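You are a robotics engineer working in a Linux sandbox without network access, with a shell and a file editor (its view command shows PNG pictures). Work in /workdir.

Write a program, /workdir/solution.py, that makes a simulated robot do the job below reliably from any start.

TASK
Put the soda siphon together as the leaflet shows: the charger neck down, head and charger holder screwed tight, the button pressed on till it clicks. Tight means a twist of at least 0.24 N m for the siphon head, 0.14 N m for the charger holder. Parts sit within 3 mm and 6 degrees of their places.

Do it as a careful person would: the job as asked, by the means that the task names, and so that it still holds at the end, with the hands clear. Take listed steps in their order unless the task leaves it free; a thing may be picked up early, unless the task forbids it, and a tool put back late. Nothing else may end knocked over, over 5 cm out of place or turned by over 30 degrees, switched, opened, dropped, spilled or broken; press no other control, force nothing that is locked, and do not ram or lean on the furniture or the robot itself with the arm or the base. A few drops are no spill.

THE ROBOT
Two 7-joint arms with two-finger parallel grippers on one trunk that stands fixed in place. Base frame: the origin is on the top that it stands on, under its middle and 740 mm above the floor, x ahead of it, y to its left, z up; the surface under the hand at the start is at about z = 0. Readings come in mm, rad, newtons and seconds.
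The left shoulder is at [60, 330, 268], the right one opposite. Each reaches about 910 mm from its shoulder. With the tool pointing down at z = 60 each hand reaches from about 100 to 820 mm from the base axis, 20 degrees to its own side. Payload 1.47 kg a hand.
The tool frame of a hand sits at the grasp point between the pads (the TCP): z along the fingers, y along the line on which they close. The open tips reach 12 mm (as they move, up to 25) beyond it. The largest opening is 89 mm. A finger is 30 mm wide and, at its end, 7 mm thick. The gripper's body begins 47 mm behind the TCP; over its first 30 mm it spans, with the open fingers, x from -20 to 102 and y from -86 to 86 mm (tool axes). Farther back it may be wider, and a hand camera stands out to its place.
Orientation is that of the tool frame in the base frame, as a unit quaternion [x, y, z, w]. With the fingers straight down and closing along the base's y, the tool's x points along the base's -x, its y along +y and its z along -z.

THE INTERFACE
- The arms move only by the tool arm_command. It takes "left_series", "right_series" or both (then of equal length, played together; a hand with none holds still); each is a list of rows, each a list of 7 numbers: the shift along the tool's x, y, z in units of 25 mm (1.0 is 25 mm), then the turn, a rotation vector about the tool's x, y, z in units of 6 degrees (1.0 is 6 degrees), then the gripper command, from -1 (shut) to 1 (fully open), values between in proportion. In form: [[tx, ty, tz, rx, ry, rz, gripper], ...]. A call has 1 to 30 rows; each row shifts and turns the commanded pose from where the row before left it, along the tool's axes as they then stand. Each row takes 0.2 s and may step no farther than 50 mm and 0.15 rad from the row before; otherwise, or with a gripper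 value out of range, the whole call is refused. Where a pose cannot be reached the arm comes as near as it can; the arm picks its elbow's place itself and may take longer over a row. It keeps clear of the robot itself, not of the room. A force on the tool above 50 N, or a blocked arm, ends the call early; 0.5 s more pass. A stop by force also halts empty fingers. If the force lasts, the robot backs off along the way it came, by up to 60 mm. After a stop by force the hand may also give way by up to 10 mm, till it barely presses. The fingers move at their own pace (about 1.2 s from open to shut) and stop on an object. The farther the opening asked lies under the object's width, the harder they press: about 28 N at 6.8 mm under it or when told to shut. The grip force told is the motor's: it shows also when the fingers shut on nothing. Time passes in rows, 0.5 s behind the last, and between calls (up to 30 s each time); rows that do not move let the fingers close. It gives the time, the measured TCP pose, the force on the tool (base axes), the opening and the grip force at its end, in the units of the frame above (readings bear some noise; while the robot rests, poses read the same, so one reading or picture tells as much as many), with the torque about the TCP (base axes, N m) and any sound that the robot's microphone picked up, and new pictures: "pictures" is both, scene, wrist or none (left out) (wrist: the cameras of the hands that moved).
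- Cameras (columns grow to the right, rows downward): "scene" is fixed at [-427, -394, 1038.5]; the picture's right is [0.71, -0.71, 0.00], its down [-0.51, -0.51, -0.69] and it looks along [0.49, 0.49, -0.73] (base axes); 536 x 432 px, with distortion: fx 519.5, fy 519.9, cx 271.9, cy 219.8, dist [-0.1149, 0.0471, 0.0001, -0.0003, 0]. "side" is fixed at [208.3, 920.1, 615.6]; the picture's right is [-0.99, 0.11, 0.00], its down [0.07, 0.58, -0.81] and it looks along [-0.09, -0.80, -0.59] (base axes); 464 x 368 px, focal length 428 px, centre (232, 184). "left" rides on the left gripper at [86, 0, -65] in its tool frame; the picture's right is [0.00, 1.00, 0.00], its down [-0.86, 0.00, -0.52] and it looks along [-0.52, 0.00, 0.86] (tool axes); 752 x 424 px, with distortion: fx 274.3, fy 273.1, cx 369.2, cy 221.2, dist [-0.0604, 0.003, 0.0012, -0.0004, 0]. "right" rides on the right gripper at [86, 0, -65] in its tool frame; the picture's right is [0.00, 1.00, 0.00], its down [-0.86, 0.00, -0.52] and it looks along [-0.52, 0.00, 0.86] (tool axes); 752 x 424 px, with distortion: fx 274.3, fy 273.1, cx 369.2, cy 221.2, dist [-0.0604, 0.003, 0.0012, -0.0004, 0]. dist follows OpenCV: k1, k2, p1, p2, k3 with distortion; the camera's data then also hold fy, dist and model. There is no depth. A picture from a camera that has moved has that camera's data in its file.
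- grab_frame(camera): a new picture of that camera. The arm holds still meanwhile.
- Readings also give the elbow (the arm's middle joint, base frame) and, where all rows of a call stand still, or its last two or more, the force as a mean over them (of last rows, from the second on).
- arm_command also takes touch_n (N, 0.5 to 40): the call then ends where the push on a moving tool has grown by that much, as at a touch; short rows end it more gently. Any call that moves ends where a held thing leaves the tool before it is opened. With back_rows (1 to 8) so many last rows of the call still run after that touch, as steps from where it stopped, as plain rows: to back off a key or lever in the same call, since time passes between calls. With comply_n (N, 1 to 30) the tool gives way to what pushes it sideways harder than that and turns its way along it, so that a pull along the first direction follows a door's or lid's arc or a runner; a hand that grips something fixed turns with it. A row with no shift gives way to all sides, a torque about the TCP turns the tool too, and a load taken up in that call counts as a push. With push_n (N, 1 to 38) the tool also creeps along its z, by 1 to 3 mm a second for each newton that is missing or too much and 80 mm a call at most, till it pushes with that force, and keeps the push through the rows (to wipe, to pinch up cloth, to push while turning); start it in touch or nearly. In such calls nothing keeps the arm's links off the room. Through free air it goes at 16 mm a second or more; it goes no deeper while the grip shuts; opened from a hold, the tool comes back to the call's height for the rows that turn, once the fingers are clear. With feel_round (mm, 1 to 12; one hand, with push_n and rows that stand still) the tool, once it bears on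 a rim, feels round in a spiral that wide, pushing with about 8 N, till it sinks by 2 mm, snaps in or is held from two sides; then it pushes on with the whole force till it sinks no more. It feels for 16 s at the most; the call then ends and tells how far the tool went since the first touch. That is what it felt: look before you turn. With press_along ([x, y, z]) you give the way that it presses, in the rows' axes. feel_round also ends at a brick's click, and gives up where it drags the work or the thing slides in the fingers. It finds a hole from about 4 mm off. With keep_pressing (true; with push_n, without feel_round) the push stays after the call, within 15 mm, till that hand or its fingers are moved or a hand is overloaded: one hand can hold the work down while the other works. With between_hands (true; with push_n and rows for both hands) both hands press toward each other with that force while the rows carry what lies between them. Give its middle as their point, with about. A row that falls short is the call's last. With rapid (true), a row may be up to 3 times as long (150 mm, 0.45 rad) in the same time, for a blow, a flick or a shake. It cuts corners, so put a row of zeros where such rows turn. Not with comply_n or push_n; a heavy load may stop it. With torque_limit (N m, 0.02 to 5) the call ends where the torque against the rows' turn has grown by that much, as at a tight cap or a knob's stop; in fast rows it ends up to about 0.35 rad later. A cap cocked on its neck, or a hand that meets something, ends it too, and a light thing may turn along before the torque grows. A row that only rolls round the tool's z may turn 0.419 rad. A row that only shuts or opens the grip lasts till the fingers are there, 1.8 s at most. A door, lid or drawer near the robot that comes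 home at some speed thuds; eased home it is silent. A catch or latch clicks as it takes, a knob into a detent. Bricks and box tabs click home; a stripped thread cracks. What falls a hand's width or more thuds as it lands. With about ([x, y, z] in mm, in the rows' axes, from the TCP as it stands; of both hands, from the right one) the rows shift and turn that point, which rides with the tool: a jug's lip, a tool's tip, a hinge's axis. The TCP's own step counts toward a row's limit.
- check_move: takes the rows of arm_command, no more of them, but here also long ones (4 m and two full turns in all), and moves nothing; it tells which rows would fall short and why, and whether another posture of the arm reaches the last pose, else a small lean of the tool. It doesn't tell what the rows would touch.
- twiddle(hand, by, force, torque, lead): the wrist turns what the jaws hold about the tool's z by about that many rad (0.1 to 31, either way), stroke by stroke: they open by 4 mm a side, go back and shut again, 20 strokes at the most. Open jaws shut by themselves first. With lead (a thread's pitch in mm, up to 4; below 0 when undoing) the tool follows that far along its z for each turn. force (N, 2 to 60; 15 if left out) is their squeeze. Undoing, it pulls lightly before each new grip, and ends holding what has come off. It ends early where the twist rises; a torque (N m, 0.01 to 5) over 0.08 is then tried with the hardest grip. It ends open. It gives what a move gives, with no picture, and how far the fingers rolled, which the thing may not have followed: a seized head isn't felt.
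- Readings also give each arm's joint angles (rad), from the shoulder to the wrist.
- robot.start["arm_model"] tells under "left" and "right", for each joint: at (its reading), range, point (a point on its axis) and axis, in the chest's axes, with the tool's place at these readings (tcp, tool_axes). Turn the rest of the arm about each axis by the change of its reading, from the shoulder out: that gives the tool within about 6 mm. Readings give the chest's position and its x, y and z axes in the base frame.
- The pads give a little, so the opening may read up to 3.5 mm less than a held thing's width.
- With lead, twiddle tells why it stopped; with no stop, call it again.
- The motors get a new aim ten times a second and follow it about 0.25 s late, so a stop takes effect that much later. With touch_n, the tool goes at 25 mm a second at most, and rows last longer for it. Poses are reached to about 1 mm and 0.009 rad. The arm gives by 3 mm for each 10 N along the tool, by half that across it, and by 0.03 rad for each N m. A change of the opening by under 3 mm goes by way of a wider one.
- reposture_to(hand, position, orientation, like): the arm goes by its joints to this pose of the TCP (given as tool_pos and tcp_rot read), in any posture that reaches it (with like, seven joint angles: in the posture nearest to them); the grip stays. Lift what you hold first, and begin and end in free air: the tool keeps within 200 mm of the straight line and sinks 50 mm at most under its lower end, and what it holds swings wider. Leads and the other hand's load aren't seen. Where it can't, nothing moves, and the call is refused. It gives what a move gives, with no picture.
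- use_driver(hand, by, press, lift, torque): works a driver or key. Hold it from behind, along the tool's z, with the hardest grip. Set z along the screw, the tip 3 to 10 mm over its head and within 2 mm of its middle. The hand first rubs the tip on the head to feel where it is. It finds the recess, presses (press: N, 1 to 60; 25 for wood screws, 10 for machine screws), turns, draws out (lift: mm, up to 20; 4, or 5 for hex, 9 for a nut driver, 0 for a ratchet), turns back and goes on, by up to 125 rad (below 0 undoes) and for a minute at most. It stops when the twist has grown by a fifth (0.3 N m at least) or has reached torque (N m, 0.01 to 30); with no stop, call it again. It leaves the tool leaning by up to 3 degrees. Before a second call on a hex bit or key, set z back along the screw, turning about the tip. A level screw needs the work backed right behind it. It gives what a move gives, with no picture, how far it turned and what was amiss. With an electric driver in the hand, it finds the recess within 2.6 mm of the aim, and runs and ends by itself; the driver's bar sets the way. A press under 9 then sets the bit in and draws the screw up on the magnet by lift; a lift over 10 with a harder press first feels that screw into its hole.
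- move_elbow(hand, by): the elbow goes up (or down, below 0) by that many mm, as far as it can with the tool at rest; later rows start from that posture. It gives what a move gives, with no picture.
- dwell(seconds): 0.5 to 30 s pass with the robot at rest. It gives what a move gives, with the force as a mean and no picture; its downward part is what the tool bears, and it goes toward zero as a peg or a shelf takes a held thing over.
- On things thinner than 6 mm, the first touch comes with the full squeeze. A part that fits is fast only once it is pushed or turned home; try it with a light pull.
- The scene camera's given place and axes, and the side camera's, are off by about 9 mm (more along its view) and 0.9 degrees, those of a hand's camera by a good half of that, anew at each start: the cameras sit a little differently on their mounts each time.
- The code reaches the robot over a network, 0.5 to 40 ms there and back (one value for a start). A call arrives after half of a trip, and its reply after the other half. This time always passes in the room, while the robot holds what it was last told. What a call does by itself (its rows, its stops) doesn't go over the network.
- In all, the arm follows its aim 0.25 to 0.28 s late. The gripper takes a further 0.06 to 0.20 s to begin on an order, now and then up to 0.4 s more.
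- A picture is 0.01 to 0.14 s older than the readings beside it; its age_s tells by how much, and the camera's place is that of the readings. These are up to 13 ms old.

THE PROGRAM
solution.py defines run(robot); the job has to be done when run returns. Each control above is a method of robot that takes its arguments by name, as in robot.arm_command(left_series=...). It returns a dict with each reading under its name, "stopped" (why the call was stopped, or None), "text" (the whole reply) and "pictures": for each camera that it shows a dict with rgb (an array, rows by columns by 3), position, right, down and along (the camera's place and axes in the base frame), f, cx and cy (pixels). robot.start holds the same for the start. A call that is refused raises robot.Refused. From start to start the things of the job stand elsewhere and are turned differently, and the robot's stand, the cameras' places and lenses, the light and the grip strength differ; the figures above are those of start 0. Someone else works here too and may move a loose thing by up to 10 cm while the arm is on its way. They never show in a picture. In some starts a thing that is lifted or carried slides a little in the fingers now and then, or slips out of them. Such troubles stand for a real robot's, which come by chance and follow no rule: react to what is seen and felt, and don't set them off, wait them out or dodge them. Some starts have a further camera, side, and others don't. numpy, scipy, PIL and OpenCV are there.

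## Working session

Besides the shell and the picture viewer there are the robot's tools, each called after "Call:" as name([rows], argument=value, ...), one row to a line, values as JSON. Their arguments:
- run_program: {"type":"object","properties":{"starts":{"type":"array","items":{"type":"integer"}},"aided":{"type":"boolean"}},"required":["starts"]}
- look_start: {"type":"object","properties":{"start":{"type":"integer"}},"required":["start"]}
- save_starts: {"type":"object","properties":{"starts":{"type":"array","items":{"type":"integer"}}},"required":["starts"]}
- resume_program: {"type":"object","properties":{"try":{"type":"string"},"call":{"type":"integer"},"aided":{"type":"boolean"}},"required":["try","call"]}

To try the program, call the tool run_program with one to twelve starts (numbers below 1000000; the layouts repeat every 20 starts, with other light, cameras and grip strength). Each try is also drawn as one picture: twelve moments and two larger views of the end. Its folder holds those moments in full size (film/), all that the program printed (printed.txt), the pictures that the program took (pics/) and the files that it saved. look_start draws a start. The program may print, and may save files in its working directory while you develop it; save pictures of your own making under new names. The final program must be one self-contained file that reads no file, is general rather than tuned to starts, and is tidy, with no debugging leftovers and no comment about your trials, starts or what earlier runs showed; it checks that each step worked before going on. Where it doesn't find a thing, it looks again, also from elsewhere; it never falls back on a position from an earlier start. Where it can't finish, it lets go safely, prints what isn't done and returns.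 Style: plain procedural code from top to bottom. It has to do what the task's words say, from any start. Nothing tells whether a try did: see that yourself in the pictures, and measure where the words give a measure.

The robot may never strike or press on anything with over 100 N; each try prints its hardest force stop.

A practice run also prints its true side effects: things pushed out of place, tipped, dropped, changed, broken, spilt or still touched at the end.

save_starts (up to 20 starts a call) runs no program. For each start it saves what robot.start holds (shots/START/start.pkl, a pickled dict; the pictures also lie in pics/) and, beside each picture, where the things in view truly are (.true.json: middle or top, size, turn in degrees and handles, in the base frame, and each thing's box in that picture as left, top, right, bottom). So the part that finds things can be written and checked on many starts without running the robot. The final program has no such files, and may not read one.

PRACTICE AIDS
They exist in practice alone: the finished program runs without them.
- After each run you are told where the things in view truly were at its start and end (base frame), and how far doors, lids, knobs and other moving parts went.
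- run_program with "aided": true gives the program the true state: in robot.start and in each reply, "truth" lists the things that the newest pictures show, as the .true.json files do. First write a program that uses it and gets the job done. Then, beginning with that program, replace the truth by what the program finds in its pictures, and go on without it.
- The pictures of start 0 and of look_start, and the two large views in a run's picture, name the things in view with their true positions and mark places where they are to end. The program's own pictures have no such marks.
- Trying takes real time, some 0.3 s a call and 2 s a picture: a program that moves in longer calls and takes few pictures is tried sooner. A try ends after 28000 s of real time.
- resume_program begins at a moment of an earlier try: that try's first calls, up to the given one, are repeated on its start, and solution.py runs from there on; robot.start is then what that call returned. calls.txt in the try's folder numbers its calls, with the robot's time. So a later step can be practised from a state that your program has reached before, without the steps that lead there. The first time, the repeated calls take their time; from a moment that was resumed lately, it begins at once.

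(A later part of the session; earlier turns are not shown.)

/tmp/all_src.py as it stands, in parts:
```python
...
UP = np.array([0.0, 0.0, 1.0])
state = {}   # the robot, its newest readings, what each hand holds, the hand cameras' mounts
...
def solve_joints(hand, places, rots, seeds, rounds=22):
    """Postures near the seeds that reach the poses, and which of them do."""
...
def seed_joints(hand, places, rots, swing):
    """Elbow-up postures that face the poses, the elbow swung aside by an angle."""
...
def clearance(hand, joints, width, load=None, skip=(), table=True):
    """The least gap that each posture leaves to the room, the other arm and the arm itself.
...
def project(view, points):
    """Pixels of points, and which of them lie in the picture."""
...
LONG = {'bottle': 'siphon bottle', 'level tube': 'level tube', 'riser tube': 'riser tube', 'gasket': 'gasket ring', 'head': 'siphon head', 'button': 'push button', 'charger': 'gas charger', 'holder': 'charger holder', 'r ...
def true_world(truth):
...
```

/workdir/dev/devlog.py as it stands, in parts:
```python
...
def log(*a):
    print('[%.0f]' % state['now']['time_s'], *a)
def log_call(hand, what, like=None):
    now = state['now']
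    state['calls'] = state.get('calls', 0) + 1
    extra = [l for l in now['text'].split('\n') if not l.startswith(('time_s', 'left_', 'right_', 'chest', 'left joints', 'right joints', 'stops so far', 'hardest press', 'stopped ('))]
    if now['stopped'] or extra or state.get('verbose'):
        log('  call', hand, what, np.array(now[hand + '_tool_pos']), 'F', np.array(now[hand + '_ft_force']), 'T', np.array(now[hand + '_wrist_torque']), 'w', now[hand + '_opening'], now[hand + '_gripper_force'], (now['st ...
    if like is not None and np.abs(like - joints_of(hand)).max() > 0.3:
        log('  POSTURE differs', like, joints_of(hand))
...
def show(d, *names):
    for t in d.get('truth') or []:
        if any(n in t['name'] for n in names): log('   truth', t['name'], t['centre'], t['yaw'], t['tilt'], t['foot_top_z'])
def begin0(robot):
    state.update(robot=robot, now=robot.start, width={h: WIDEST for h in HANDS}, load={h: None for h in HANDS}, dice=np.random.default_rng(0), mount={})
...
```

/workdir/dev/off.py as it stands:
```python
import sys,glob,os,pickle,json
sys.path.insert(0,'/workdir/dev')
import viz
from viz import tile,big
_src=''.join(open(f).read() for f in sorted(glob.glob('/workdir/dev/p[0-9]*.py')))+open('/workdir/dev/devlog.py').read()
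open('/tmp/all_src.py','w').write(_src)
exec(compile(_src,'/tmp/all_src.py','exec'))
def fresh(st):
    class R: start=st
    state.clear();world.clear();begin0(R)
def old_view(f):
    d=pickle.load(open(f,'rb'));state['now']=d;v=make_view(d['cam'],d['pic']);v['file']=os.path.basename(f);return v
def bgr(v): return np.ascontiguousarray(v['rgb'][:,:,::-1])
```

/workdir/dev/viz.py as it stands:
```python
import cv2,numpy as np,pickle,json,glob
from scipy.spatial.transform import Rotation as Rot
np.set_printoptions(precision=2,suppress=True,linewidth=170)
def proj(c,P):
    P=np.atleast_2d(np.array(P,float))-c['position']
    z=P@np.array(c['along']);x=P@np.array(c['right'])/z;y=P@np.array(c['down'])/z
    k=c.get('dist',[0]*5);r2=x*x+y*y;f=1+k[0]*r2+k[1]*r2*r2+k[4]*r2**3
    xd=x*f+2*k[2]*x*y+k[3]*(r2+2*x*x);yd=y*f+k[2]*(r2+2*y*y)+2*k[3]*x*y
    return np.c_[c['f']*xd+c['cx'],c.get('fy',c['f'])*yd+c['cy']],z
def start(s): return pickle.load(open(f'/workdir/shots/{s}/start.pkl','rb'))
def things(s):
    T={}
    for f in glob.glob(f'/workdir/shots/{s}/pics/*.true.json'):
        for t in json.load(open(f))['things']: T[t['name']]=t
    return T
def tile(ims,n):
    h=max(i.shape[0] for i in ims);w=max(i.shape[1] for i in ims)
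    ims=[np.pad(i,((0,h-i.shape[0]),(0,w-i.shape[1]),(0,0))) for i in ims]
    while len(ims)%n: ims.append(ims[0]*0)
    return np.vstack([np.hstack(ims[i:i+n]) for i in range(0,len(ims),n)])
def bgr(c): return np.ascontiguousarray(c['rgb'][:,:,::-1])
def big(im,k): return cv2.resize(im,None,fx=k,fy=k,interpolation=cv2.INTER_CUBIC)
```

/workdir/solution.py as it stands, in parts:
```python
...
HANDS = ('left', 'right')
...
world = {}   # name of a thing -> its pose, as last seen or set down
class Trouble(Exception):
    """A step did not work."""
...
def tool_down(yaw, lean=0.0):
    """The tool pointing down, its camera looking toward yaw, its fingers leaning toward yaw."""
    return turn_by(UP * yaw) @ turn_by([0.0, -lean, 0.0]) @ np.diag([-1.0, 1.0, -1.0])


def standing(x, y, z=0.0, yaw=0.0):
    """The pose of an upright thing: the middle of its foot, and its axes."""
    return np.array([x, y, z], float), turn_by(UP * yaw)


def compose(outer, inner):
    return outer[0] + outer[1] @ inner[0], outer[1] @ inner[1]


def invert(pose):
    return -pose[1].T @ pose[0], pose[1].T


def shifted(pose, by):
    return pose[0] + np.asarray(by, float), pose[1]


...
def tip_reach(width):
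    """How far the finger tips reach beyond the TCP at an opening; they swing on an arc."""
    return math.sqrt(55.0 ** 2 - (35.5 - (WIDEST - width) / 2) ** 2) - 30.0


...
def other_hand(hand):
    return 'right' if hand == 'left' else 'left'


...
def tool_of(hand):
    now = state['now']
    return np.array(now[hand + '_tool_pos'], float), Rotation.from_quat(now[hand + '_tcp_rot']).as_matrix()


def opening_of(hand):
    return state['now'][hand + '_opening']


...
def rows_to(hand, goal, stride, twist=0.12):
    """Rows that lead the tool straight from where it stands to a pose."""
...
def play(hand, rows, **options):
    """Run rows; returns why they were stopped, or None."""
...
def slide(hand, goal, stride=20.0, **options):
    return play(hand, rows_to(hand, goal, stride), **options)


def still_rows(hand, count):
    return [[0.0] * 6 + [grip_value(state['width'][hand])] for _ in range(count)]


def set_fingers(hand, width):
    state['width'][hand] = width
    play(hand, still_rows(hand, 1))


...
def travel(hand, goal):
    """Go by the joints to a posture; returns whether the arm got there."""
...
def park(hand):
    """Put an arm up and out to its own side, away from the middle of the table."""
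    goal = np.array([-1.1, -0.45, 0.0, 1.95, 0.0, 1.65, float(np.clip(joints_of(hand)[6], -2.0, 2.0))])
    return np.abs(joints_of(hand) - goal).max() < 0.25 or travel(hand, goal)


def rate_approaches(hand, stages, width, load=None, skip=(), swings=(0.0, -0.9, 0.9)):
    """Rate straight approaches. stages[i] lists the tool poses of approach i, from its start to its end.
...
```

View /workdir/v/a.png

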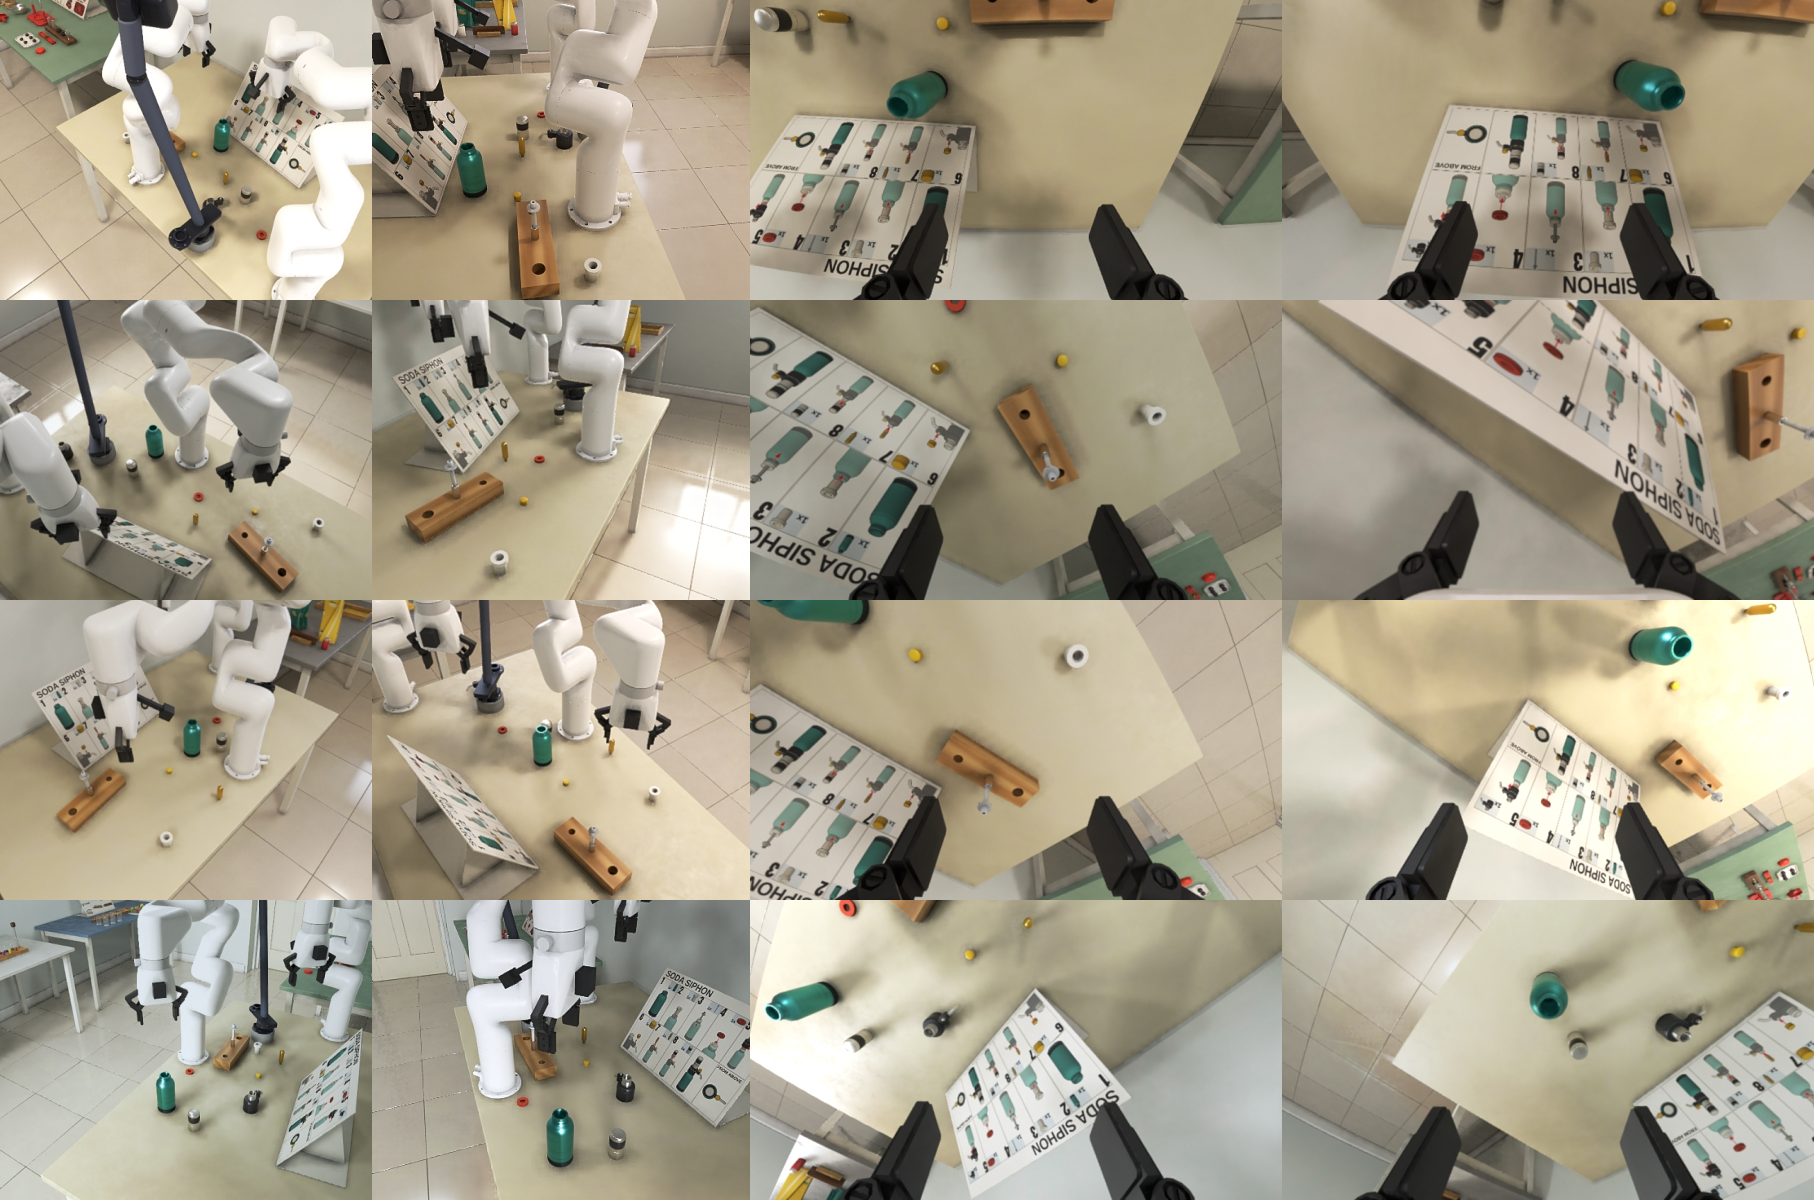

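```bash
cd /workdir && cat > /tmp/a.py <<'E'
exec(open('/workdir/dev/off.py').read())
for s in range(20):
    T=viz.things(s)
    st=viz.start(s)
    print(s,' '.join('%s%s'%(k[:6],tuple(int(x) for x in T[v]['centre'][:2])+((int(T[v]['yaw']),) if k in('head','rack','leaflet') else ())) for k,v in LONG.items() if v in T).replace(', ',','), 'L',np.round(st['left_tool_pos']),'R',np.round(st['right_tool_pos']))
E
python3 /tmp/a.py; cat dev/x_probe.py; cat runs/005_start7/calls.txt | head -20
```

```text
0 bottle(349,228) level (99,508) riser (205,430) gasket(154,-135) head(124,40,-14) button(242,266) charge(225,93) holder(221,-6) rack(205,430,-88) leafle(513,91,-94) L [364. 390. 332.] R [384.  78. 307.]
1 bottle(222,-381) level (179,280) riser (114,131) gasket(177,-507) head(383,-376,27) button(164,-142) charge(252,239) holder(224,-190) leafle(519,-11,-88) L [391.  -6. 375.] R [ 367. -503.  345.]
2 bottle(228,177) level (172,333) riser (374,468) gasket(91,88) head(-111,-77,-78) button(135,219) charge(444,305) holder(-121,245) rack(374,468,-155) leafle(467,40,-147) L [340. 425. 346.] R [390.  41. 337.]
3 bottle(283,-324) level (147,-112) riser (187,161) gasket(233,-230) head(178,-361,-75) button(264,-126) charge(11,122) holder(95,-513) rack(187,161,-92) leafle(518,-237,-69) L [463.  13. 308.] R [ 434. -330.  308.]
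4 bottle(157,119) level (192,319) riser (315,558) gasket(189,-246) head(275,332,82) button(360,108) charge(86,523) holder(335,-120) rack(315,558,-72) leafle(561,197,-109) L [186. 710. 328.] R [463.  15. 311.]
5 bottle(287,-189) level (248,-106) riser (174,153) gasket(307,-485) head(203,-440,33) button(193,-254) charge(118,-116) holder(177,-314) leafle(536,-245,-100) L [463.  -5. 355.] R [ 186. -710.  329.]
6 bottle(23,200) level (416,676) riser (479,470) gasket(239,323) head(1,-154,-33) button(328,496) charge(334,295) holder(106,110) rack(479,470,-150) leafle(419,96,-125) L [391. 411. 309.] R [462.  20. 313.]
7 bottle(165,-130) level (269,-97) riser (197,96) gasket(304,-600) head(301,-260,-114) button(176,-598) charge(414,10) holder(207,-330) rack(197,96,-85) leafle(493,-284,-88) L [463.  -5. 349.] R [  68. -730.  401.]
8 bottle(235,-134) level (319,-108) riser (174,116) gasket(57,-531) head(128,-136,113) button(55,-708) charge(105,-228) holder(25,-445) rack(174,116,-109) leafle(482,-227,-86) L [317. -44. 403.] R [ 186. -710.  386.]
9 bottle(267,303) level (411,536) riser (516,388) gasket(168,255) head(78,-147,20) button(387,177) charge(317,444) holder(63,128) rack(516,388,-107) leafle(511,21,-127) L [393. 418. 378.] R [463.   1. 378.]
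10 bottle(104,-96) level (260,-96) riser (218,145) gasket(134,-191) head(286,-280,72) button(187,-203) charge(117,195) holder(30,-462) rack(218,145,-92) leafle(556,-13,-78) L [364. 143. 388.] R [ 427. -178.  300.]
11 bottle(229,256) level (311,612) riser (542,464) gasket(124,85) head(-70,-68,-57) button(310,348) charge(153,466) holder(125,244) rack(542,464,-126) leafle(549,116,-128) L [384. 513. 300.] R [317.  46. 397.]
12 bottle(250,66) level (476,212) riser (463,505) gasket(126,130) head(-13,139,61) button(159,229) charge(291,533) holder(52,211) rack(463,505,-132) leafle(547,58,-129) L [347. 441. 376.] R [319.  28. 368.]
13 bottle(249,425) level (280,286) riser (471,448) gasket(153,-25) head(-121,133,123) button(118,78) charge(545,580) holder(131,178) rack(471,448,-135) leafle(477,4,-152) L [427. 510. 293.] R [390.  34. 334.]
14 bottle(128,-173) level (58,178) riser (182,90) gasket(379,-382) head(313,-292,-35) button(298,-137) charge(379,202) holder(204,-401) rack(182,90,-121) leafle(548,-63,-109) L [318.  44. 401.] R [ 384. -258.  294.]
15 bottle(331,156) level (294,284) riser (311,471) gasket(229,-26) head(-66,-126,77) button(228,324) charge(250,204) holder(175,111) rack(311,471,-140) leafle(518,59,-128) L [412. 462. 326.] R [386.  63. 358.]
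16 bottle(254,-195) level (178,162) riser (226,390) gasket(66,-99) head(196,-407,29) button(233,-117) charge(144,108) holder(169,-183) rack(226,390,-52) leafle(540,-30,-78) L [348. 180. 382.] R [ 356. -163.  327.]
17 bottle(157,64) level (188,151) riser (334,353) gasket(212,-239) head(335,-378,-85) button(107,-160) charge(210,249) holder(13,-246) rack(334,353,-78) leafle(502,-14,-100) L [315. 467. 388.] R [ 434. -330.  357.]
18 bottle(334,-496) level (101,-68) riser (91,-175) gasket(161,-371) head(394,-205,128) button(257,-129) charge(202,-12) holder(448,-432) leafle(550,-42,-39) L [318. -38. 403.] R [ 337. -507.  348.]
19 bottle(103,232) level (241,501) riser (455,434) gasket(175,151) head(160,-36,25) button(295,280) charge(493,276) holder(-135,71) rack(455,434,-136) L [360. 418. 358.] R [ 327. -330.  357.]

def rp(h, j):
    j = np.array(j, float); p, r = tool_poses(h, j[None])
    t = state['now']['time_s']
    try:
        state['now'] = state['robot'].reposture_to(hand=h, position=p[0].tolist(), orientation=Rotation.from_matrix(r[0]).as_quat().tolist(), like=j.tolist())
        log(j, joints_of(h), 'DIFF' if np.abs(j - joints_of(h)).max() > .3 else '', round(state['now']['time_s'] - t, 1), clearance(h, j[None], WIDEST), state['now']['stopped'])
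    except state['robot'].Refused as e: log(j, 'refused', e)
def run(robot):
    begin0(robot)
    for h in HANDS:
        p, r = tool_of(h); slide(h, (np.array([p[0], p[1], 400]), r), 40)
    for h in HANDS: park(h)
    h = 'right'
    base = [0.3, -0.45, 0, 1.95, 0, 1.65, 0]
    for j in ([1.2, -0.6, 0, 1.9, 0, 1.65, 0], [1.14, -0.9, -0.05, 2.08, -0.1, 1.62, -0.11], [1.14, -1.16, -0.05, 2.08, -0.1, 1.62, -0.11], base, [0.3, -1.3, 0, 2.3, 0, 1.6, 0], base, [0.3, -1.1, 0, 2.6, 0, 1.6, 0], base, [0.3, -0.8, 0.9, 2.2, 0.5, 1.6, 0], base, [0.3, -0.45, 0, 1.95, 0, 1.65, 3.0], [0.3, -0.45, 0, 1.95, 0, 1.65, -3.0], base):
        rp(h, j)
    # small corrections
    p0, r0 = tool_of(h)
    for d in ([1, 0, 0], [1, 0, 0], [0, 0.5, 0], [0, 0.5, 0], [0, 0, -1], [0, 0, -1], [0, 0, 0], [-2, -1, 2], [0, 0, 0]):
        p, r = tool_of(h); slide(h, (p + d, r)); p1, r1 = tool_of(h); log(d, p1 - p, np.degrees(turn_of(r1 @ r.T)))
    for k in range(3):
        goal = (p0 + np.random.normal(size=3) * 40, r0)
        for i in range(4):
            slide(h, goal); p1, r1 = tool_of(h); log(k, i, p1 - goal[0], np.degrees(turn_of(r1 @ r0.T)))
        state['now'] = robot.dwell(seconds=1); p1, r1 = tool_of(h); log('dwell', p1 - goal[0], np.degrees(turn_of(r1 @ r0.T)))
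1 1.2 s arm_command
2 1.9 s arm_command
3 3.6 s reposture_to
4 5.9 s reposture_to
5 7.1 s reposture_to
6 10.3 s reposture_to
7 11.4 s reposture_to
8 12.4 s reposture_to
9 14.0 s reposture_to
10 19.9 s reposture_to
11 25.1 s reposture_to
12 26.6 s reposture_to
13 28.2 s reposture_to
14 30.1 s reposture_to
15 32.6 s reposture_to
16 37.4 s reposture_to
17 44.8 s reposture_to
18 48.9 s reposture_to
19 49.6 s arm_command
20 50.4 s arm_command
```

View /workdir/v/l.png

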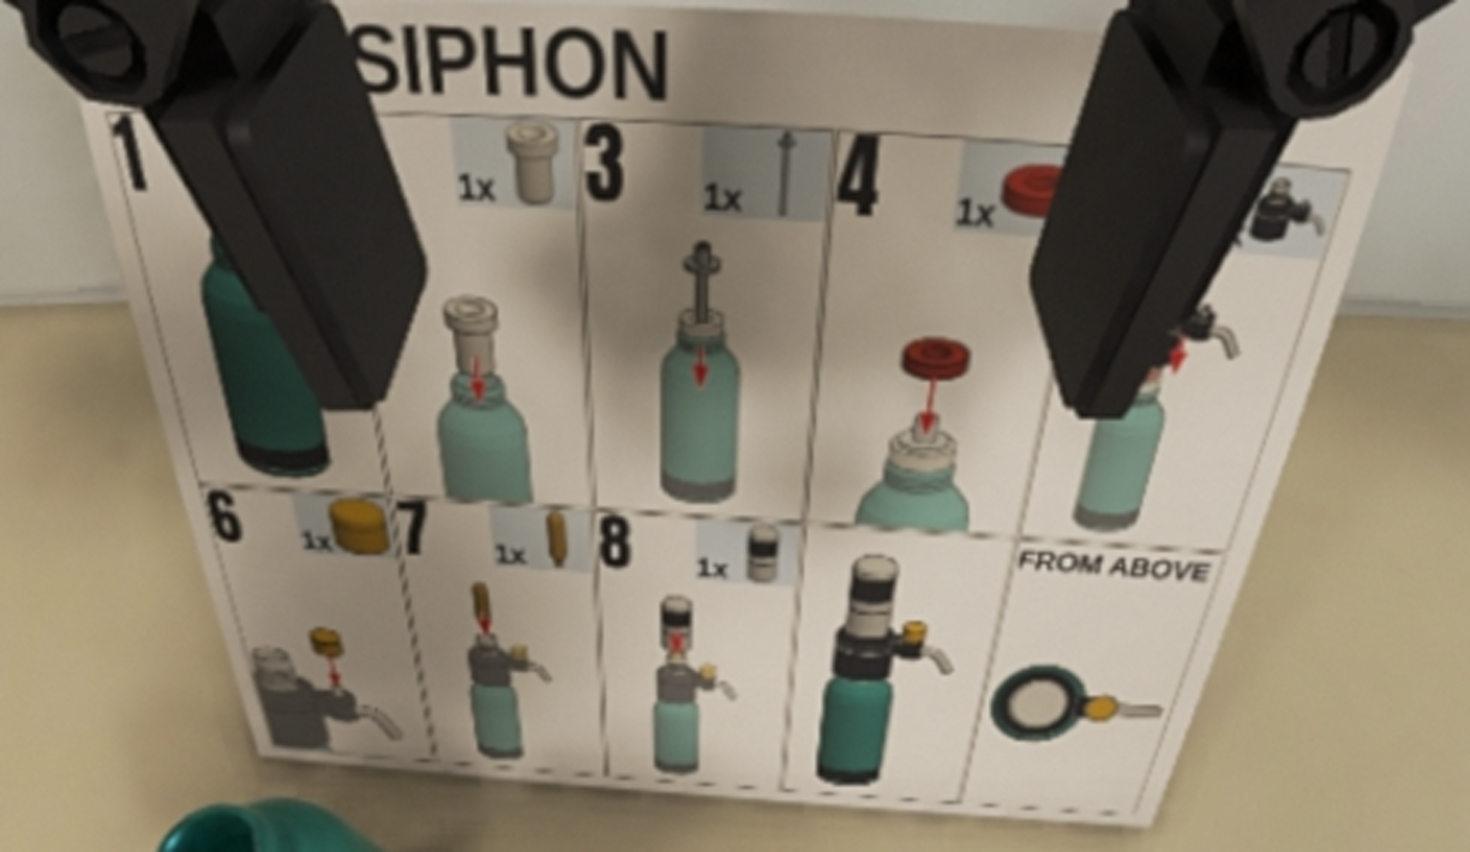

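```bash
cd /workdir && cat > /tmp/a.py <<'E'
exec(open('/workdir/dev/off.py').read())
fresh(viz.start(7))
ims=[]
H = {'bottle': 90, 'level': 25, 'riser': 100, 'gasket': 4, 'head': 40, 'button': 8, 'charger': 32, 'holder': 40}
for n in H:
  for k in (0,2):
    f=f'runs/004_start7/cu_{n}_{k}.pkl'
    if not os.path.exists(f): ims.append(np.zeros((10,10,3),np.uint8)); continue
    v=old_view(f); w=true_world(state['now']['truth'])
    nm=[x for x in w if x.startswith(n)][0]
    px,_=project(v,w[nm][0][None]+UP*H[n]); u,vv=px[0].astype(int)
    r={'bottle':110,'riser':110,'head':110,'holder':75,'charger':75}.get(n,50)
    im=np.pad(bgr(v),((200,200),(200,200),(0,0)))[vv+200-r:vv+200+r,u+200-r:u+200+r]
    ims.append(cv2.resize(im,(420,420),interpolation=cv2.INTER_CUBIC))
cv2.imwrite('v/a.png',tile(ims,4))
E
python3 /tmp/a.py
```

```text
(no output)
```

View /workdir/v/a.png

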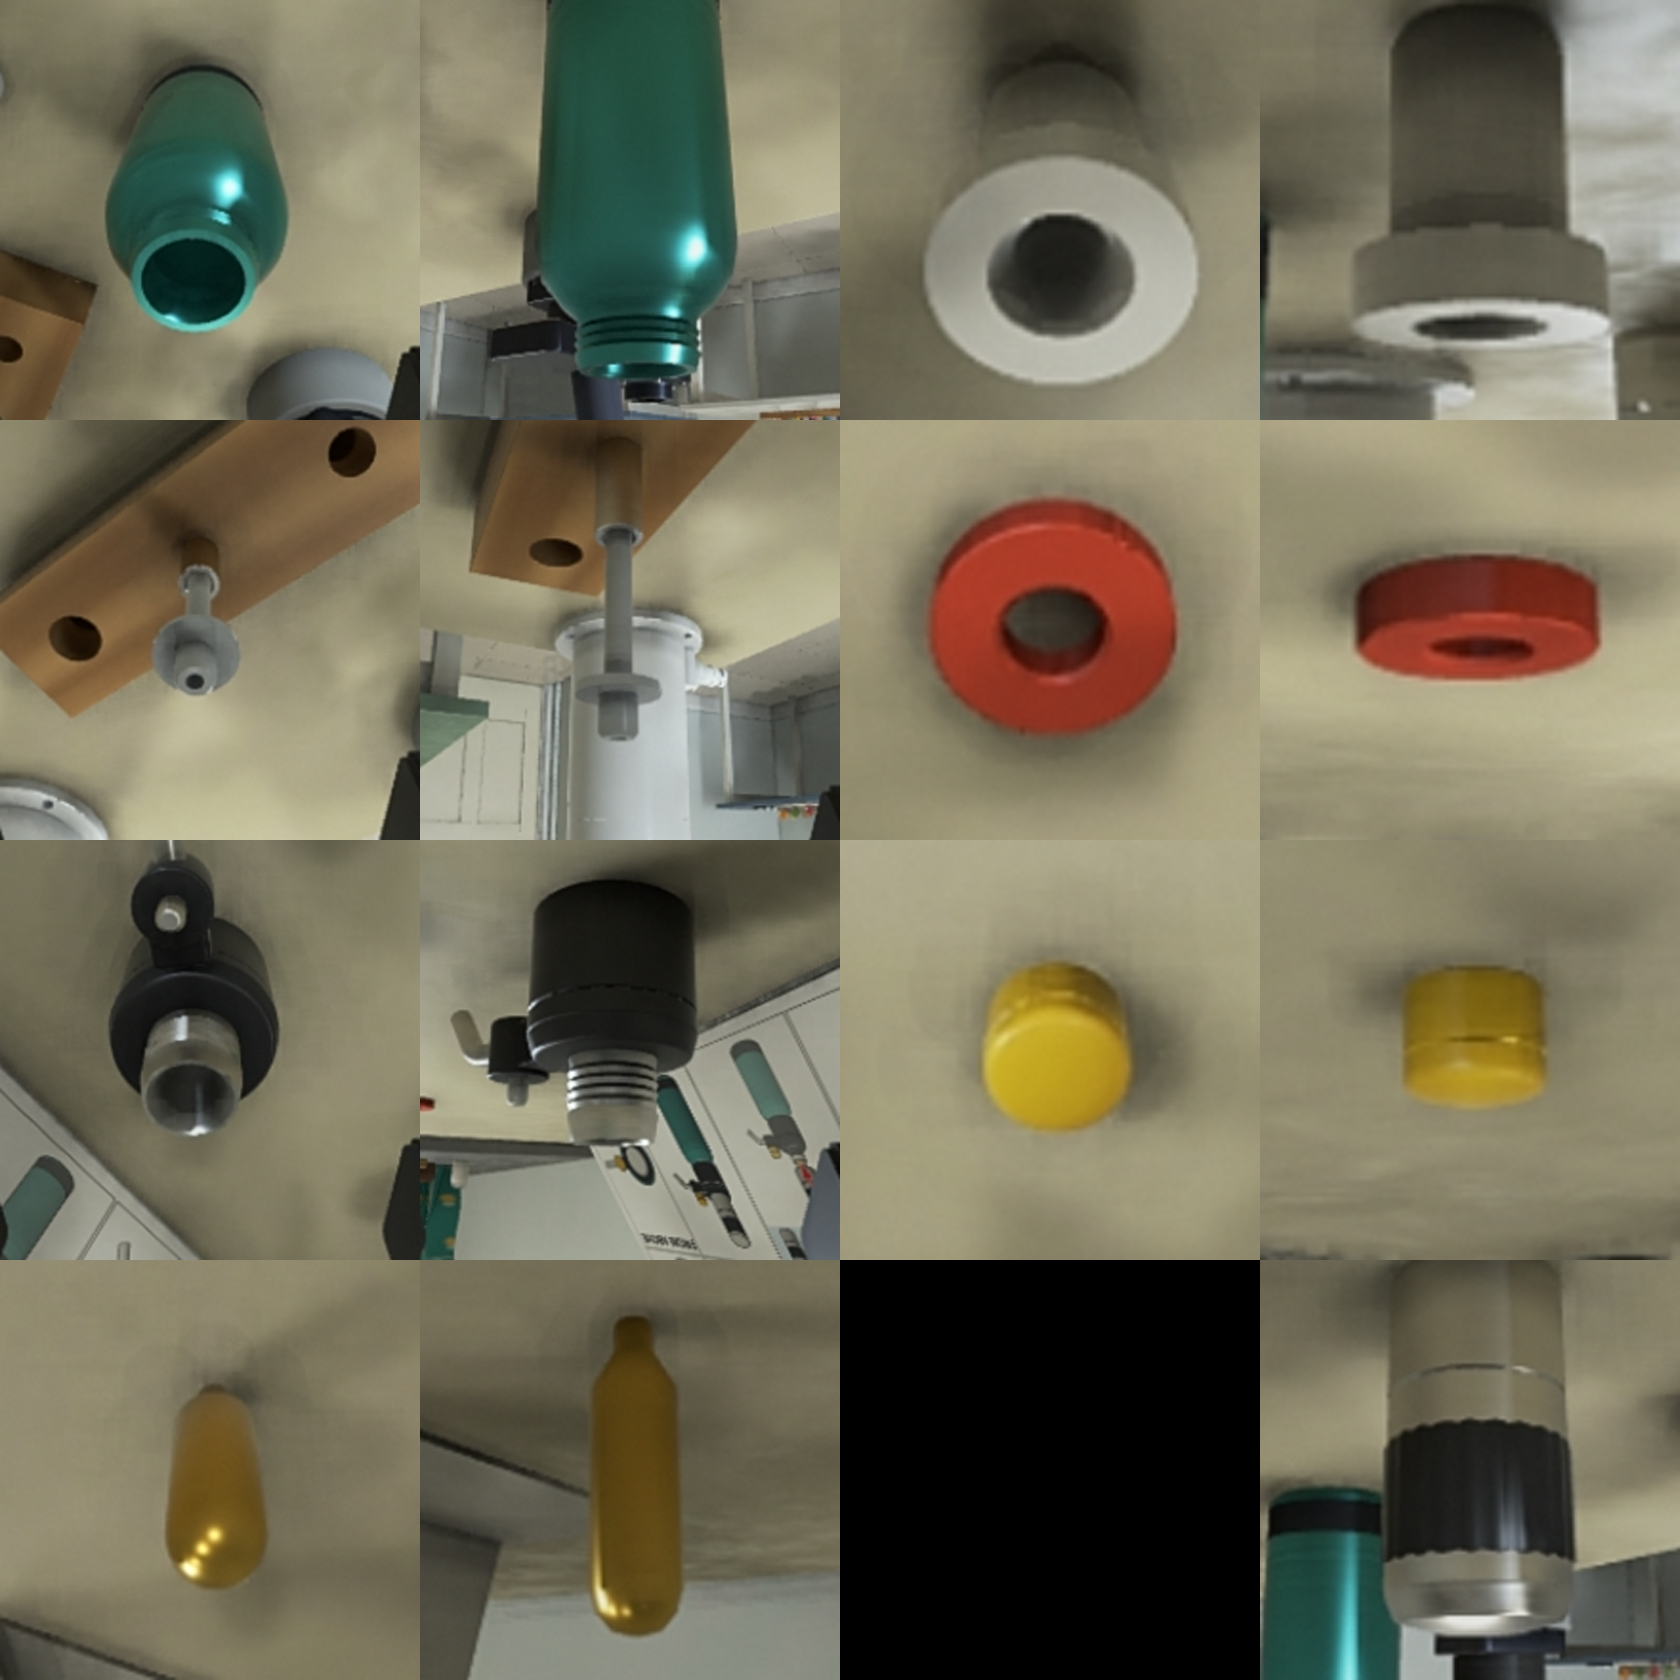

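```bash
cd /workdir && cat > dev/x_common.py <<'E'

def upd(cam='scene', show_names=()):
    r = state['robot'].grab_frame(camera=cam)
    w = true_world(r.get('truth'))
    world.update(w)
    show(r, *show_names)
    return r
def settle(h, goal, n=2):
    for _ in range(n):
        play(h, rows_to(h, goal, 20.0) + still_rows(h, 1))
def best_way(hands, stages, width, load=None, skip=()):
    c = sorted([(r, h, i, j) for h in hands for r, i, j in rate_approaches(h, stages, width, load, skip)], key=lambda t: -t[0])
    for r, h, i, j in c[:6]:
        park(other_hand(h))
        if travel(h, j[0]):
            log('way', h, round(r, 1), j[0])
            return h, i
    raise Trouble('no way')
GR = {'bottle': (122, 36, 60), 'level tube': (32, 32, 52), 'riser tube': (124, 12, 40), 'gasket': (1, 31, 50), 'head': (20, 51, 75), 'button': (3, 19, 40), 'charger': (35, 18, 40), 'holder': (38, 36, 58)}
def pick(name, hands=HANDS, yaws=None, lift=90):
    tip, w, pre = GR[name]
    foot, rot = world[name]
    z = foot[2] + tip + tip_reach(w)
    if yaws is None: yaws = np.arange(12) * math.pi / 6
    stages = [[(np.array([foot[0], foot[1], z + up]), tool_down(y)) for up in (lift, 40, 0)] for y in yaws]
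    h, i = best_way(hands, stages, pre, skip=(name,))
    set_fingers(h, pre)
    settle(h, stages[i][1]); settle(h, stages[i][2])
    set_fingers(h, 0)
    log('gripped', name, opening_of(h), state['now'][h + '_gripper_force'])
    f0 = np.array(state['robot'].dwell(seconds=1)[h + '_ft_force'])
    grip = compose(invert(tool_of(h)), world[name])
    slide(h, stages[i][0])
    state['now'] = state['robot'].dwell(seconds=2)
    log('lifted', opening_of(h), 'F', f0, np.array(state['now'][h + '_ft_force']))
    state['load'][h] = (name, grip); del world[name]
    return h
def carry(h, spot, above, yaws=None, skip=()):
    name, grip = state['load'][h]
    if yaws is None: yaws = np.arange(12) * math.pi / 6
    stages = [[compose(standing(spot[0], spot[1], spot[2] + up, y), invert(grip)) for up in (above + 30, above, 0)] for y in yaws]
    h, i = best_way([h], stages, opening_of(h), state['load'][h], skip)
    settle(h, stages[i][1])
    return stages[i][2]
def foot_of(h):
    return compose(tool_of(h), state['load'][h][1])[0]
def lower(h, goal, touch=3, stride=3):
    r = slide(h, goal, stride, touch_n=touch)
    log('lowered to foot', foot_of(h), 'F', np.array(state['now'][h + '_ft_force']), r)
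def release(h, width, up=60):
    name, grip = state['load'][h]
    world[name] = compose(tool_of(h), grip)
    set_fingers(h, width); state['load'][h] = None
    slide(h, shifted(tool_of(h), UP * up))
E
cat > dev/x_exp1.py <<'E'
def run(robot):
    begin0(robot)
    world.update(true_world(robot.start['truth']))
    for h in HANDS:
        p, r = tool_of(h); slide(h, (np.array([p[0], p[1], 400]), r), 40)
    for h in HANDS: park(h)
    for c in ('scene', 'side', 'left', 'right'): upd(c)
    log(list(world))
    site = np.array([300., -170, 0])
    h = pick('bottle'); upd(h, ['bottle'])
    g = carry(h, site, 15); lower(h, shifted(g, -3 * UP)); release(h, 60); upd(h, ['bottle'])
    site = world['bottle'][0] * [1, 1, 0]
    state['verbose'] = True
    for name, z, above, opening in (('level tube', 108, 40, 50), ('riser tube', 29, 130, 35), ('gasket', 150, 20, 50)):
        state['verbose'] = False
        h = pick(name); upd(h, [name])
        g = carry(h, site + UP * z, above, skip=('bottle', 'level tube', 'riser tube')); upd(h, [name, 'bottle'])
        state['verbose'] = True
        lower(h, shifted(g, -6 * UP)); upd(h, [name, 'bottle'])
        release(h, opening, 30); upd(h, [name, 'bottle']); upd('side')
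E
cat > dev/mk.sh <<'E'
#!/bin/sh
# usage: mk.sh file...   (dev build: all parts + devlog + extras)
cd /workdir/dev && cat p[0-9]*.py devlog.py "$@" > ../solution.py
E
chmod +x dev/mk.sh; dev/mk.sh x_common.py x_exp1.py
```

```text
(no output)
```

Call:
run_program(starts=[0], aided=true)

```text
start 0: the program crashed; ended at 40 s after 28 calls; force stops 0; side effects: none; picture: runs/006_start0/film.png
truly, at the start (base frame, mm): siphon bottle middle [349.0, 228.0, 70.0], turned -102.0 degrees; level tube middle [99.0, 508.0, 21.0], turned 43.0 degrees; riser tube middle [205.0, 430.0, 74.0], turned -88.0 degrees; gasket ring middle [154.0, -135.0, 4.0], turned 97.0 degrees; gas charger middle [225.0, 93.0, 32.0], turned 134.0 degrees; siphon head middle [124.0, 40.0, 35.0], turned -14.0 degrees; push button middle [242.0, 266.0, 8.0], turned -56.0 degrees; charger holder middle [221.0, -6.0, 36.0], turned -15.0 degrees; soda siphon leaflet middle [513.0, 91.0, 133.0], turned -94.0 degrees; tube holder middle [205.0, 430.0, 38.0], turned -88.0 degrees
truly, at the end (base frame, mm): siphon bottle middle [300.0, -169.0, 70.0], turned -2.0 degrees; level tube middle [99.0, 508.0, 21.0], turned 43.0 degrees; riser tube middle [205.0, 430.0, 74.0], turned -88.0 degrees; gasket ring middle [154.0, -135.0, 4.0], turned 97.0 degrees; gas charger middle [225.0, 93.0, 32.0], turned 134.0 degrees; siphon head middle [124.0, 40.0, 35.0], turned -14.0 degrees; push button middle [242.0, 266.0, 8.0], turned -56.0 degrees; charger holder middle [221.0, -6.0, 36.0], turned -15.0 degrees; soda siphon leaflet middle [513.0, 91.0, 133.0], turned -94.0 degrees
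[9] ['bottle', 'level tube', 'riser tube', 'gasket', 'charger', 'head', 'button', 'holder', 'leaflet', 'rack']
[16] way left 36.0 [ 0.34 -0.58  0.    2.54  0.    1.18 -2.28]
[24] gripped bottle 35.0 28.0
[29] lifted 35.0 F [-1.3 -0.5  3.6] [ 0.   0.3 -3. ]
[29]    truth siphon bottle [348.0, 228.0, 154.0] -104.0 0 [84.0, 224.0]
[33] way left 36.0 [ 1.12  0.31 -0.    1.75  0.    1.09  0.29]
[37]   call left {'touch_n': 3} [ 300.3 -169.1  149.1] F [ 0.9  1.1 -3. ] T [-0.03  0.01  0.01] w 35.0 28.6 stopped in row 7 (left hand): the force on the tool changed by as much as was asked; the commanded pose now li ["stopped in row 7 (left hand): the force on the tool changed by as much as was asked; the commanded pose now lies on the row's line, as far along as the tool got"]
[37] lowered to foot [ 299.32 -170.62    0.21] F [ 0.9  1.1 -3. ] stopped in row 7 (left hand): the force on the tool changed by as much as was asked; the commanded pose now lies on the row's line, as far along as the tool got
[40]    truth siphon bottle [300.0, -169.0, 70.0] -2.0 0 [0.0, 140.0]
Traceback (most recent call last):
  File "solution.py", line 693, in run
    h = pick(name); upd(h, [name])
  File "solution.py", line 649, in pick
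    h, i = best_way(hands, stages, pre, skip=(name,))
           ~~~~~~~~^^^^^^^^^^^^^^^^^^^^^^^^^^^^^^^^^^
  File "solution.py", line 641, in best_way
    raise Trouble('no way')
<run_path>.Trouble: no way
```

```bash
cd /workdir && cat > /tmp/a.py <<'E'
exec(open('/workdir/dev/off.py').read())
st=viz.start(0);fresh(st)
world.update(true_world(list(viz.things(0).values())))
state['now']=dict(st); state['now']['right_joint angles']=[-1.1,-.45,0,1.95,0,1.65,0]
foot=world['level tube'][0]
for lean in (0,0.15,0.3):
  stages=[[(foot+UP*(32+24.6)-up*tool_down(y,lean)[:,2],tool_down(y,lean)) for up in (90,40,0)] for y in np.arange(12)*math.pi/6]
  print(lean,[(round(r),i,j[-1]) for r,i,j in rate_approaches('left',stages,52,skip=('level tube',))[:3]])
  pl=np.array([s[-1][0] for s in stages]);ro=np.array([s[-1][1] for s in stages])
  j,ok=solve_joints('left',pl,ro,seed_joints('left',pl,ro,0.0))
  print(ok,j[0],clearance('left',j,52,skip=('level tube',)))
E
python3 /tmp/a.py
```

```text
0 []
[False False False False False False False False False False False False] [-1.36 -0.89 -0.    3.12 -0.    0.79  1.79] [39.61 39.61 39.61 39.61 34.7  39.61 39.61 39.61 39.61 39.61 39.61 39.61]
0.15 [(24, np.int64(9), array([-1.37, -0.61, -0.01,  3.11,  0.03,  0.8 ,  0.16])), (24, np.int64(8), array([-1.33, -0.62,  0.01,  3.11, -0.04,  0.8 , -0.24])), (22, np.int64(8), array([-0.84, -0.71, -0.66,  3.08, -0.59,  0.9 ,  0.14]))]
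[False False False False False False False False  True  True False False] [-1.49 -0.93 -0.02  3.12  0.18  0.81  1.51] [ 38.74  -0.13 -24.45 -30.06  -5.72  40.46  40.4   36.78  29.04  27.7   28.33  38.87]
0.3 [(29, np.int64(9), array([-1.39, -0.43, -0.02,  2.98,  0.06,  0.89,  0.12])), (29, np.int64(8), array([-1.3 , -0.43,  0.02,  2.98, -0.08,  0.88, -0.18])), (27, np.int64(9), array([-2.03, -0.53,  0.73,  2.96,  0.48,  0.97, -0.2 ]))]
[False False False False False False False  True  True  True  True  True] [-1.62 -0.86 -0.05  3.12  0.36  0.81  1.23] [ 36.74 -17.54 -35.26 -40.34   8.75  34.66  35.52  31.78  29.65  27.57  27.84  31.78]
```

```bash
cd /workdir && sed -i "/site = np.array(\[300/d; /h = pick('bottle')/d; /g = carry(h, site, 15)/d" dev/x_exp1.py && sed -i "s/'stopped (')/'stopped', 'The force')/; s/'stopped ('))/'stopped'))/" dev/devlog.py && dev/mk.sh x_common.py x_exp1.py && grep -n "extra =" dev/devlog.py
```

```text
10:    extra = [l for l in now['text'].split('\n') if not l.startswith(('time_s', 'left_', 'right_', 'chest', 'left joints', 'right joints', 'stops so far', 'hardest press', 'stopped', 'The force'))]
```

Call:
run_program(starts=[16], aided=true)

```text
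start 16: the program ran to its end; ended at 111 s after 86 calls; force stops 0; side effects: none; picture: runs/007_start16/film.png
truly, at the start (base frame, mm): siphon bottle middle [254.0, -195.0, 70.0], turned -139.0 degrees; level tube middle [178.0, 162.0, 21.0], turned 145.0 degrees; riser tube middle [226.0, 390.0, 74.0], turned -52.0 degrees; gasket ring middle [66.0, -99.0, 4.0], turned -109.0 degrees; gas charger middle [144.0, 108.0, 32.0], turned -70.0 degrees; siphon head middle [196.0, -407.0, 35.0], turned 29.0 degrees; push button middle [233.0, -117.0, 8.0], turned -48.0 degrees; charger holder middle [169.0, -183.0, 36.0], turned -102.0 degrees; soda siphon leaflet middle [540.0, -30.0, 133.0], turned -78.0 degrees; tube holder middle [226.0, 390.0, 38.0], turned -52.0 degrees
truly, at the end (base frame, mm): siphon bottle middle [254.0, -195.0, 70.0], turned -139.0 degrees; level tube middle [254.0, -195.0, 129.0], turned 60.0 degrees; riser tube middle [254.0, -195.0, 97.0], turned -149.0 degrees; gasket ring middle [254.0, -195.0, 156.0], turned -151.0 degrees; gas charger middle [144.0, 108.0, 32.0], turned -70.0 degrees; siphon head middle [196.0, -407.0, 35.0], turned 29.0 degrees; push button middle [233.0, -117.0, 8.0], turned -48.0 degrees; charger holder middle [169.0, -183.0, 36.0], turned -102.0 degrees; soda siphon leaflet middle [540.0, -30.0, 133.0], turned -78.0 degrees
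-195.0, 70.0] -139.0 0 [0.0, 140.0]
[67]    truth riser tube [255.0, -194.0, 228.0] -150.0 0 [160.0, 296.0]
[73]   call left {'touch_n': 3} [ 254.1 -195.3  218. ] F [ 0.6 -0.3 -0.5] T [0.01 0.03 0.01] w 11.8 23.7  
[77]   call left {'touch_n': 3} [ 254.4 -194.6  177.9] F [ 0.1 -0.5  1. ] T [ 0.04 -0.02  0.02] w 11.8 23.9 stopped in row 16 (left hand): the force on the tool changed by as much as was asked; the commanded pose now l 
[77] lowered to foot [ 254.28 -194.75   29.2 ] F [ 0.1 -0.5  1. ] stopped in row 16 (left hand): the force on the tool changed by as much as was asked; the commanded pose now lies on the row's line, as far along as the tool got
[77]    truth siphon bottle [254.0, -195.0, 70.0] -139.0 0 [0.0, 140.0]
[77]    truth riser tube [254.0, -194.0, 97.0] -149.0 0 [29.0, 165.0]
[78]   call left {} [ 254.4 -194.6  177.9] F [ 0.7 -0.4  0.3] T [-0.04  0.01  0.01] w 34.7 0.0  
[79]   call left {} [ 254.9 -194.1  207.8] F [-0.1  0.   0.1] T [-0.01 -0.04  0.01] w 34.7 0.0  
[79]    truth siphon bottle [254.0, -195.0, 70.0] -139.0 0 [0.0, 140.0]
[79]    truth riser tube [254.0, -194.0, 97.0] -149.0 0 [29.0, 165.0]
[88] way left 22.5 [1.56 0.03 0.   2.35 0.   0.75 1.03]
[95] gripped gasket 32.0 24.6
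[101] lifted 32.0 F [-0.6 -0.3  0.1] [-0.2  0.3  0. ]
[101]    truth gasket ring [65.0, -99.0, 94.0] -110.0 1 [89.0, 98.0]
[104] way left 36.0 [ 1.22  0.3   0.    1.66 -0.    1.18 -0.02]
[106]    truth siphon bottle [254.0, -195.0, 70.0] -139.0 0 [0.0, 140.0]
[106]    truth gasket ring [253.0, -196.0, 175.0] -151.0 1 [170.0, 179.0]
[108]   call left {'touch_n': 3} [ 253.9 -195.8  177.7] F [-1.3  0.7  1. ] T [ 0.02 -0.03  0.02] w 32.0 23.8 stopped in row 9 (left hand): the force on the tool changed by as much as was asked; the commanded pose now li 
[108] lowered to foot [ 254.07 -195.07  151.9 ] F [-1.3  0.7  1. ] stopped in row 9 (left hand): the force on the tool changed by as much as was asked; the commanded pose now lies on the row's line, as far along as the tool got
[108]    truth siphon bottle [254.0, -195.0, 70.0] -139.0 0 [0.0, 140.0]
[108]    truth gasket ring [254.0, -195.0, 156.0] -151.0 1 [152.0, 160.0]
[110]   call left {} [ 253.9 -195.7  177.6] F [-1.  -0.7 -0.3] T [-0.03  0.02  0.02] w 49.7 0.1  
[110]   call left {} [ 253.8 -195.5  207.8] F [ 0.6 -0.1  0.1] T [-0.02  0.01  0.  ] w 49.7 0.1  
[110]    truth siphon bottle [254.0, -195.0, 70.0] -139.0 0 [0.0, 140.0]
[110]    truth gasket ring [254.0, -195.0, 156.0] -151.0 0 [152.0, 160.0]
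```

```bash
cd /workdir && head -24 runs/007_start16/printed.txt | cut -c1-200; tail -3 runs/007_start16/calls.txt
```

```text
[11] ['bottle', 'level tube', 'riser tube', 'gasket', 'charger', 'head', 'button', 'holder', 'leaflet', 'rack']
[18] way right 24.0 [ 1.34  0.21  0.    2.02 -0.    0.91  0.29]
[25] gripped level tube 32.5 24.0
[31] lifted 32.5 F [-0.4  0.7  0.7] [ 0.1 -0.5 -0.7]
[31]    truth level tube [178.0, 160.0, 110.0] 145.0 1 [89.0, 131.0]
[34] way right 33.3 [ 0.61 -0.86  0.    2.7  -0.    1.31  1.04]
[36]    truth siphon bottle [254.0, -195.0, 70.0] -139.0 0 [0.0, 140.0]
[36]    truth level tube [254.0, -195.0, 168.0] 60.0 0 [148.0, 189.0]
[39]   call right {'touch_n': 3} [ 254.9 -195.5  164.6] F [-0.6 -0.3  0.1] T [-0.04 -0.04  0.05] w 32.5 23.7 stopped in row 16 (right hand): the force on the tool changed by as much as was asked; the 
[39] lowered to foot [ 253.69 -195.49  107.9 ] F [-0.6 -0.3  0.1] stopped in row 16 (right hand): the force on the tool changed by as much as was asked; the commanded pose now lies on the row's line, 
[39]    truth siphon bottle [254.0, -195.0, 70.0] -139.0 0 [0.0, 140.0]
[39]    truth level tube [254.0, -195.0, 129.0] 60.0 0 [108.0, 149.0]
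[41]   call right {} [ 254.9 -195.5  164.5] F [ 0.6 -0.2  0.8] T [-0.01  0.01  0.04] w 50.4 0.0  
[42]   call right {} [ 254.6 -195.6  194. ] F [-0.2 -0.2 -0.2] T [-0.02  0.    0.03] w 50.4 0.0  
[42]    truth siphon bottle [254.0, -195.0, 70.0] -139.0 0 [0.0, 140.0]
[42]    truth level tube [254.0, -195.0, 129.0] 60.0 0 [108.0, 149.0]
[47] way left 26.5 [-0.35 -1.15  0.    2.78  0.    1.51 -2.44]
[54] gripped riser tube 11.8 23.7
[60] lifted 11.8 F [-0.2  0.   0.2] [-0.4  0.9 -0.1]
[60]    truth riser tube [226.0, 390.0, 164.0] -52.0 0 [96.0, 232.0]
[64] way left 36.0 [ 1.22  0.3  -0.    1.34  0.    1.5  -2.59]
[67]    truth siphon bottle [254.0, -195.0, 70.0] -139.0 0 [0.0, 140.0]
[67]    truth riser tube [255.0, -194.0, 228.0] -150.0 0 [160.0, 296.0]
[73]   call left {'touch_n': 3} [ 254.1 -195.3  218. ] F [ 0.6 -0.3 -0.5] T [0.01 0.03 0.01] w 11.8 23.7  
84 110.5 s arm_command
85 110.5 s grab_frame
86 110.6 s grab_frame
```

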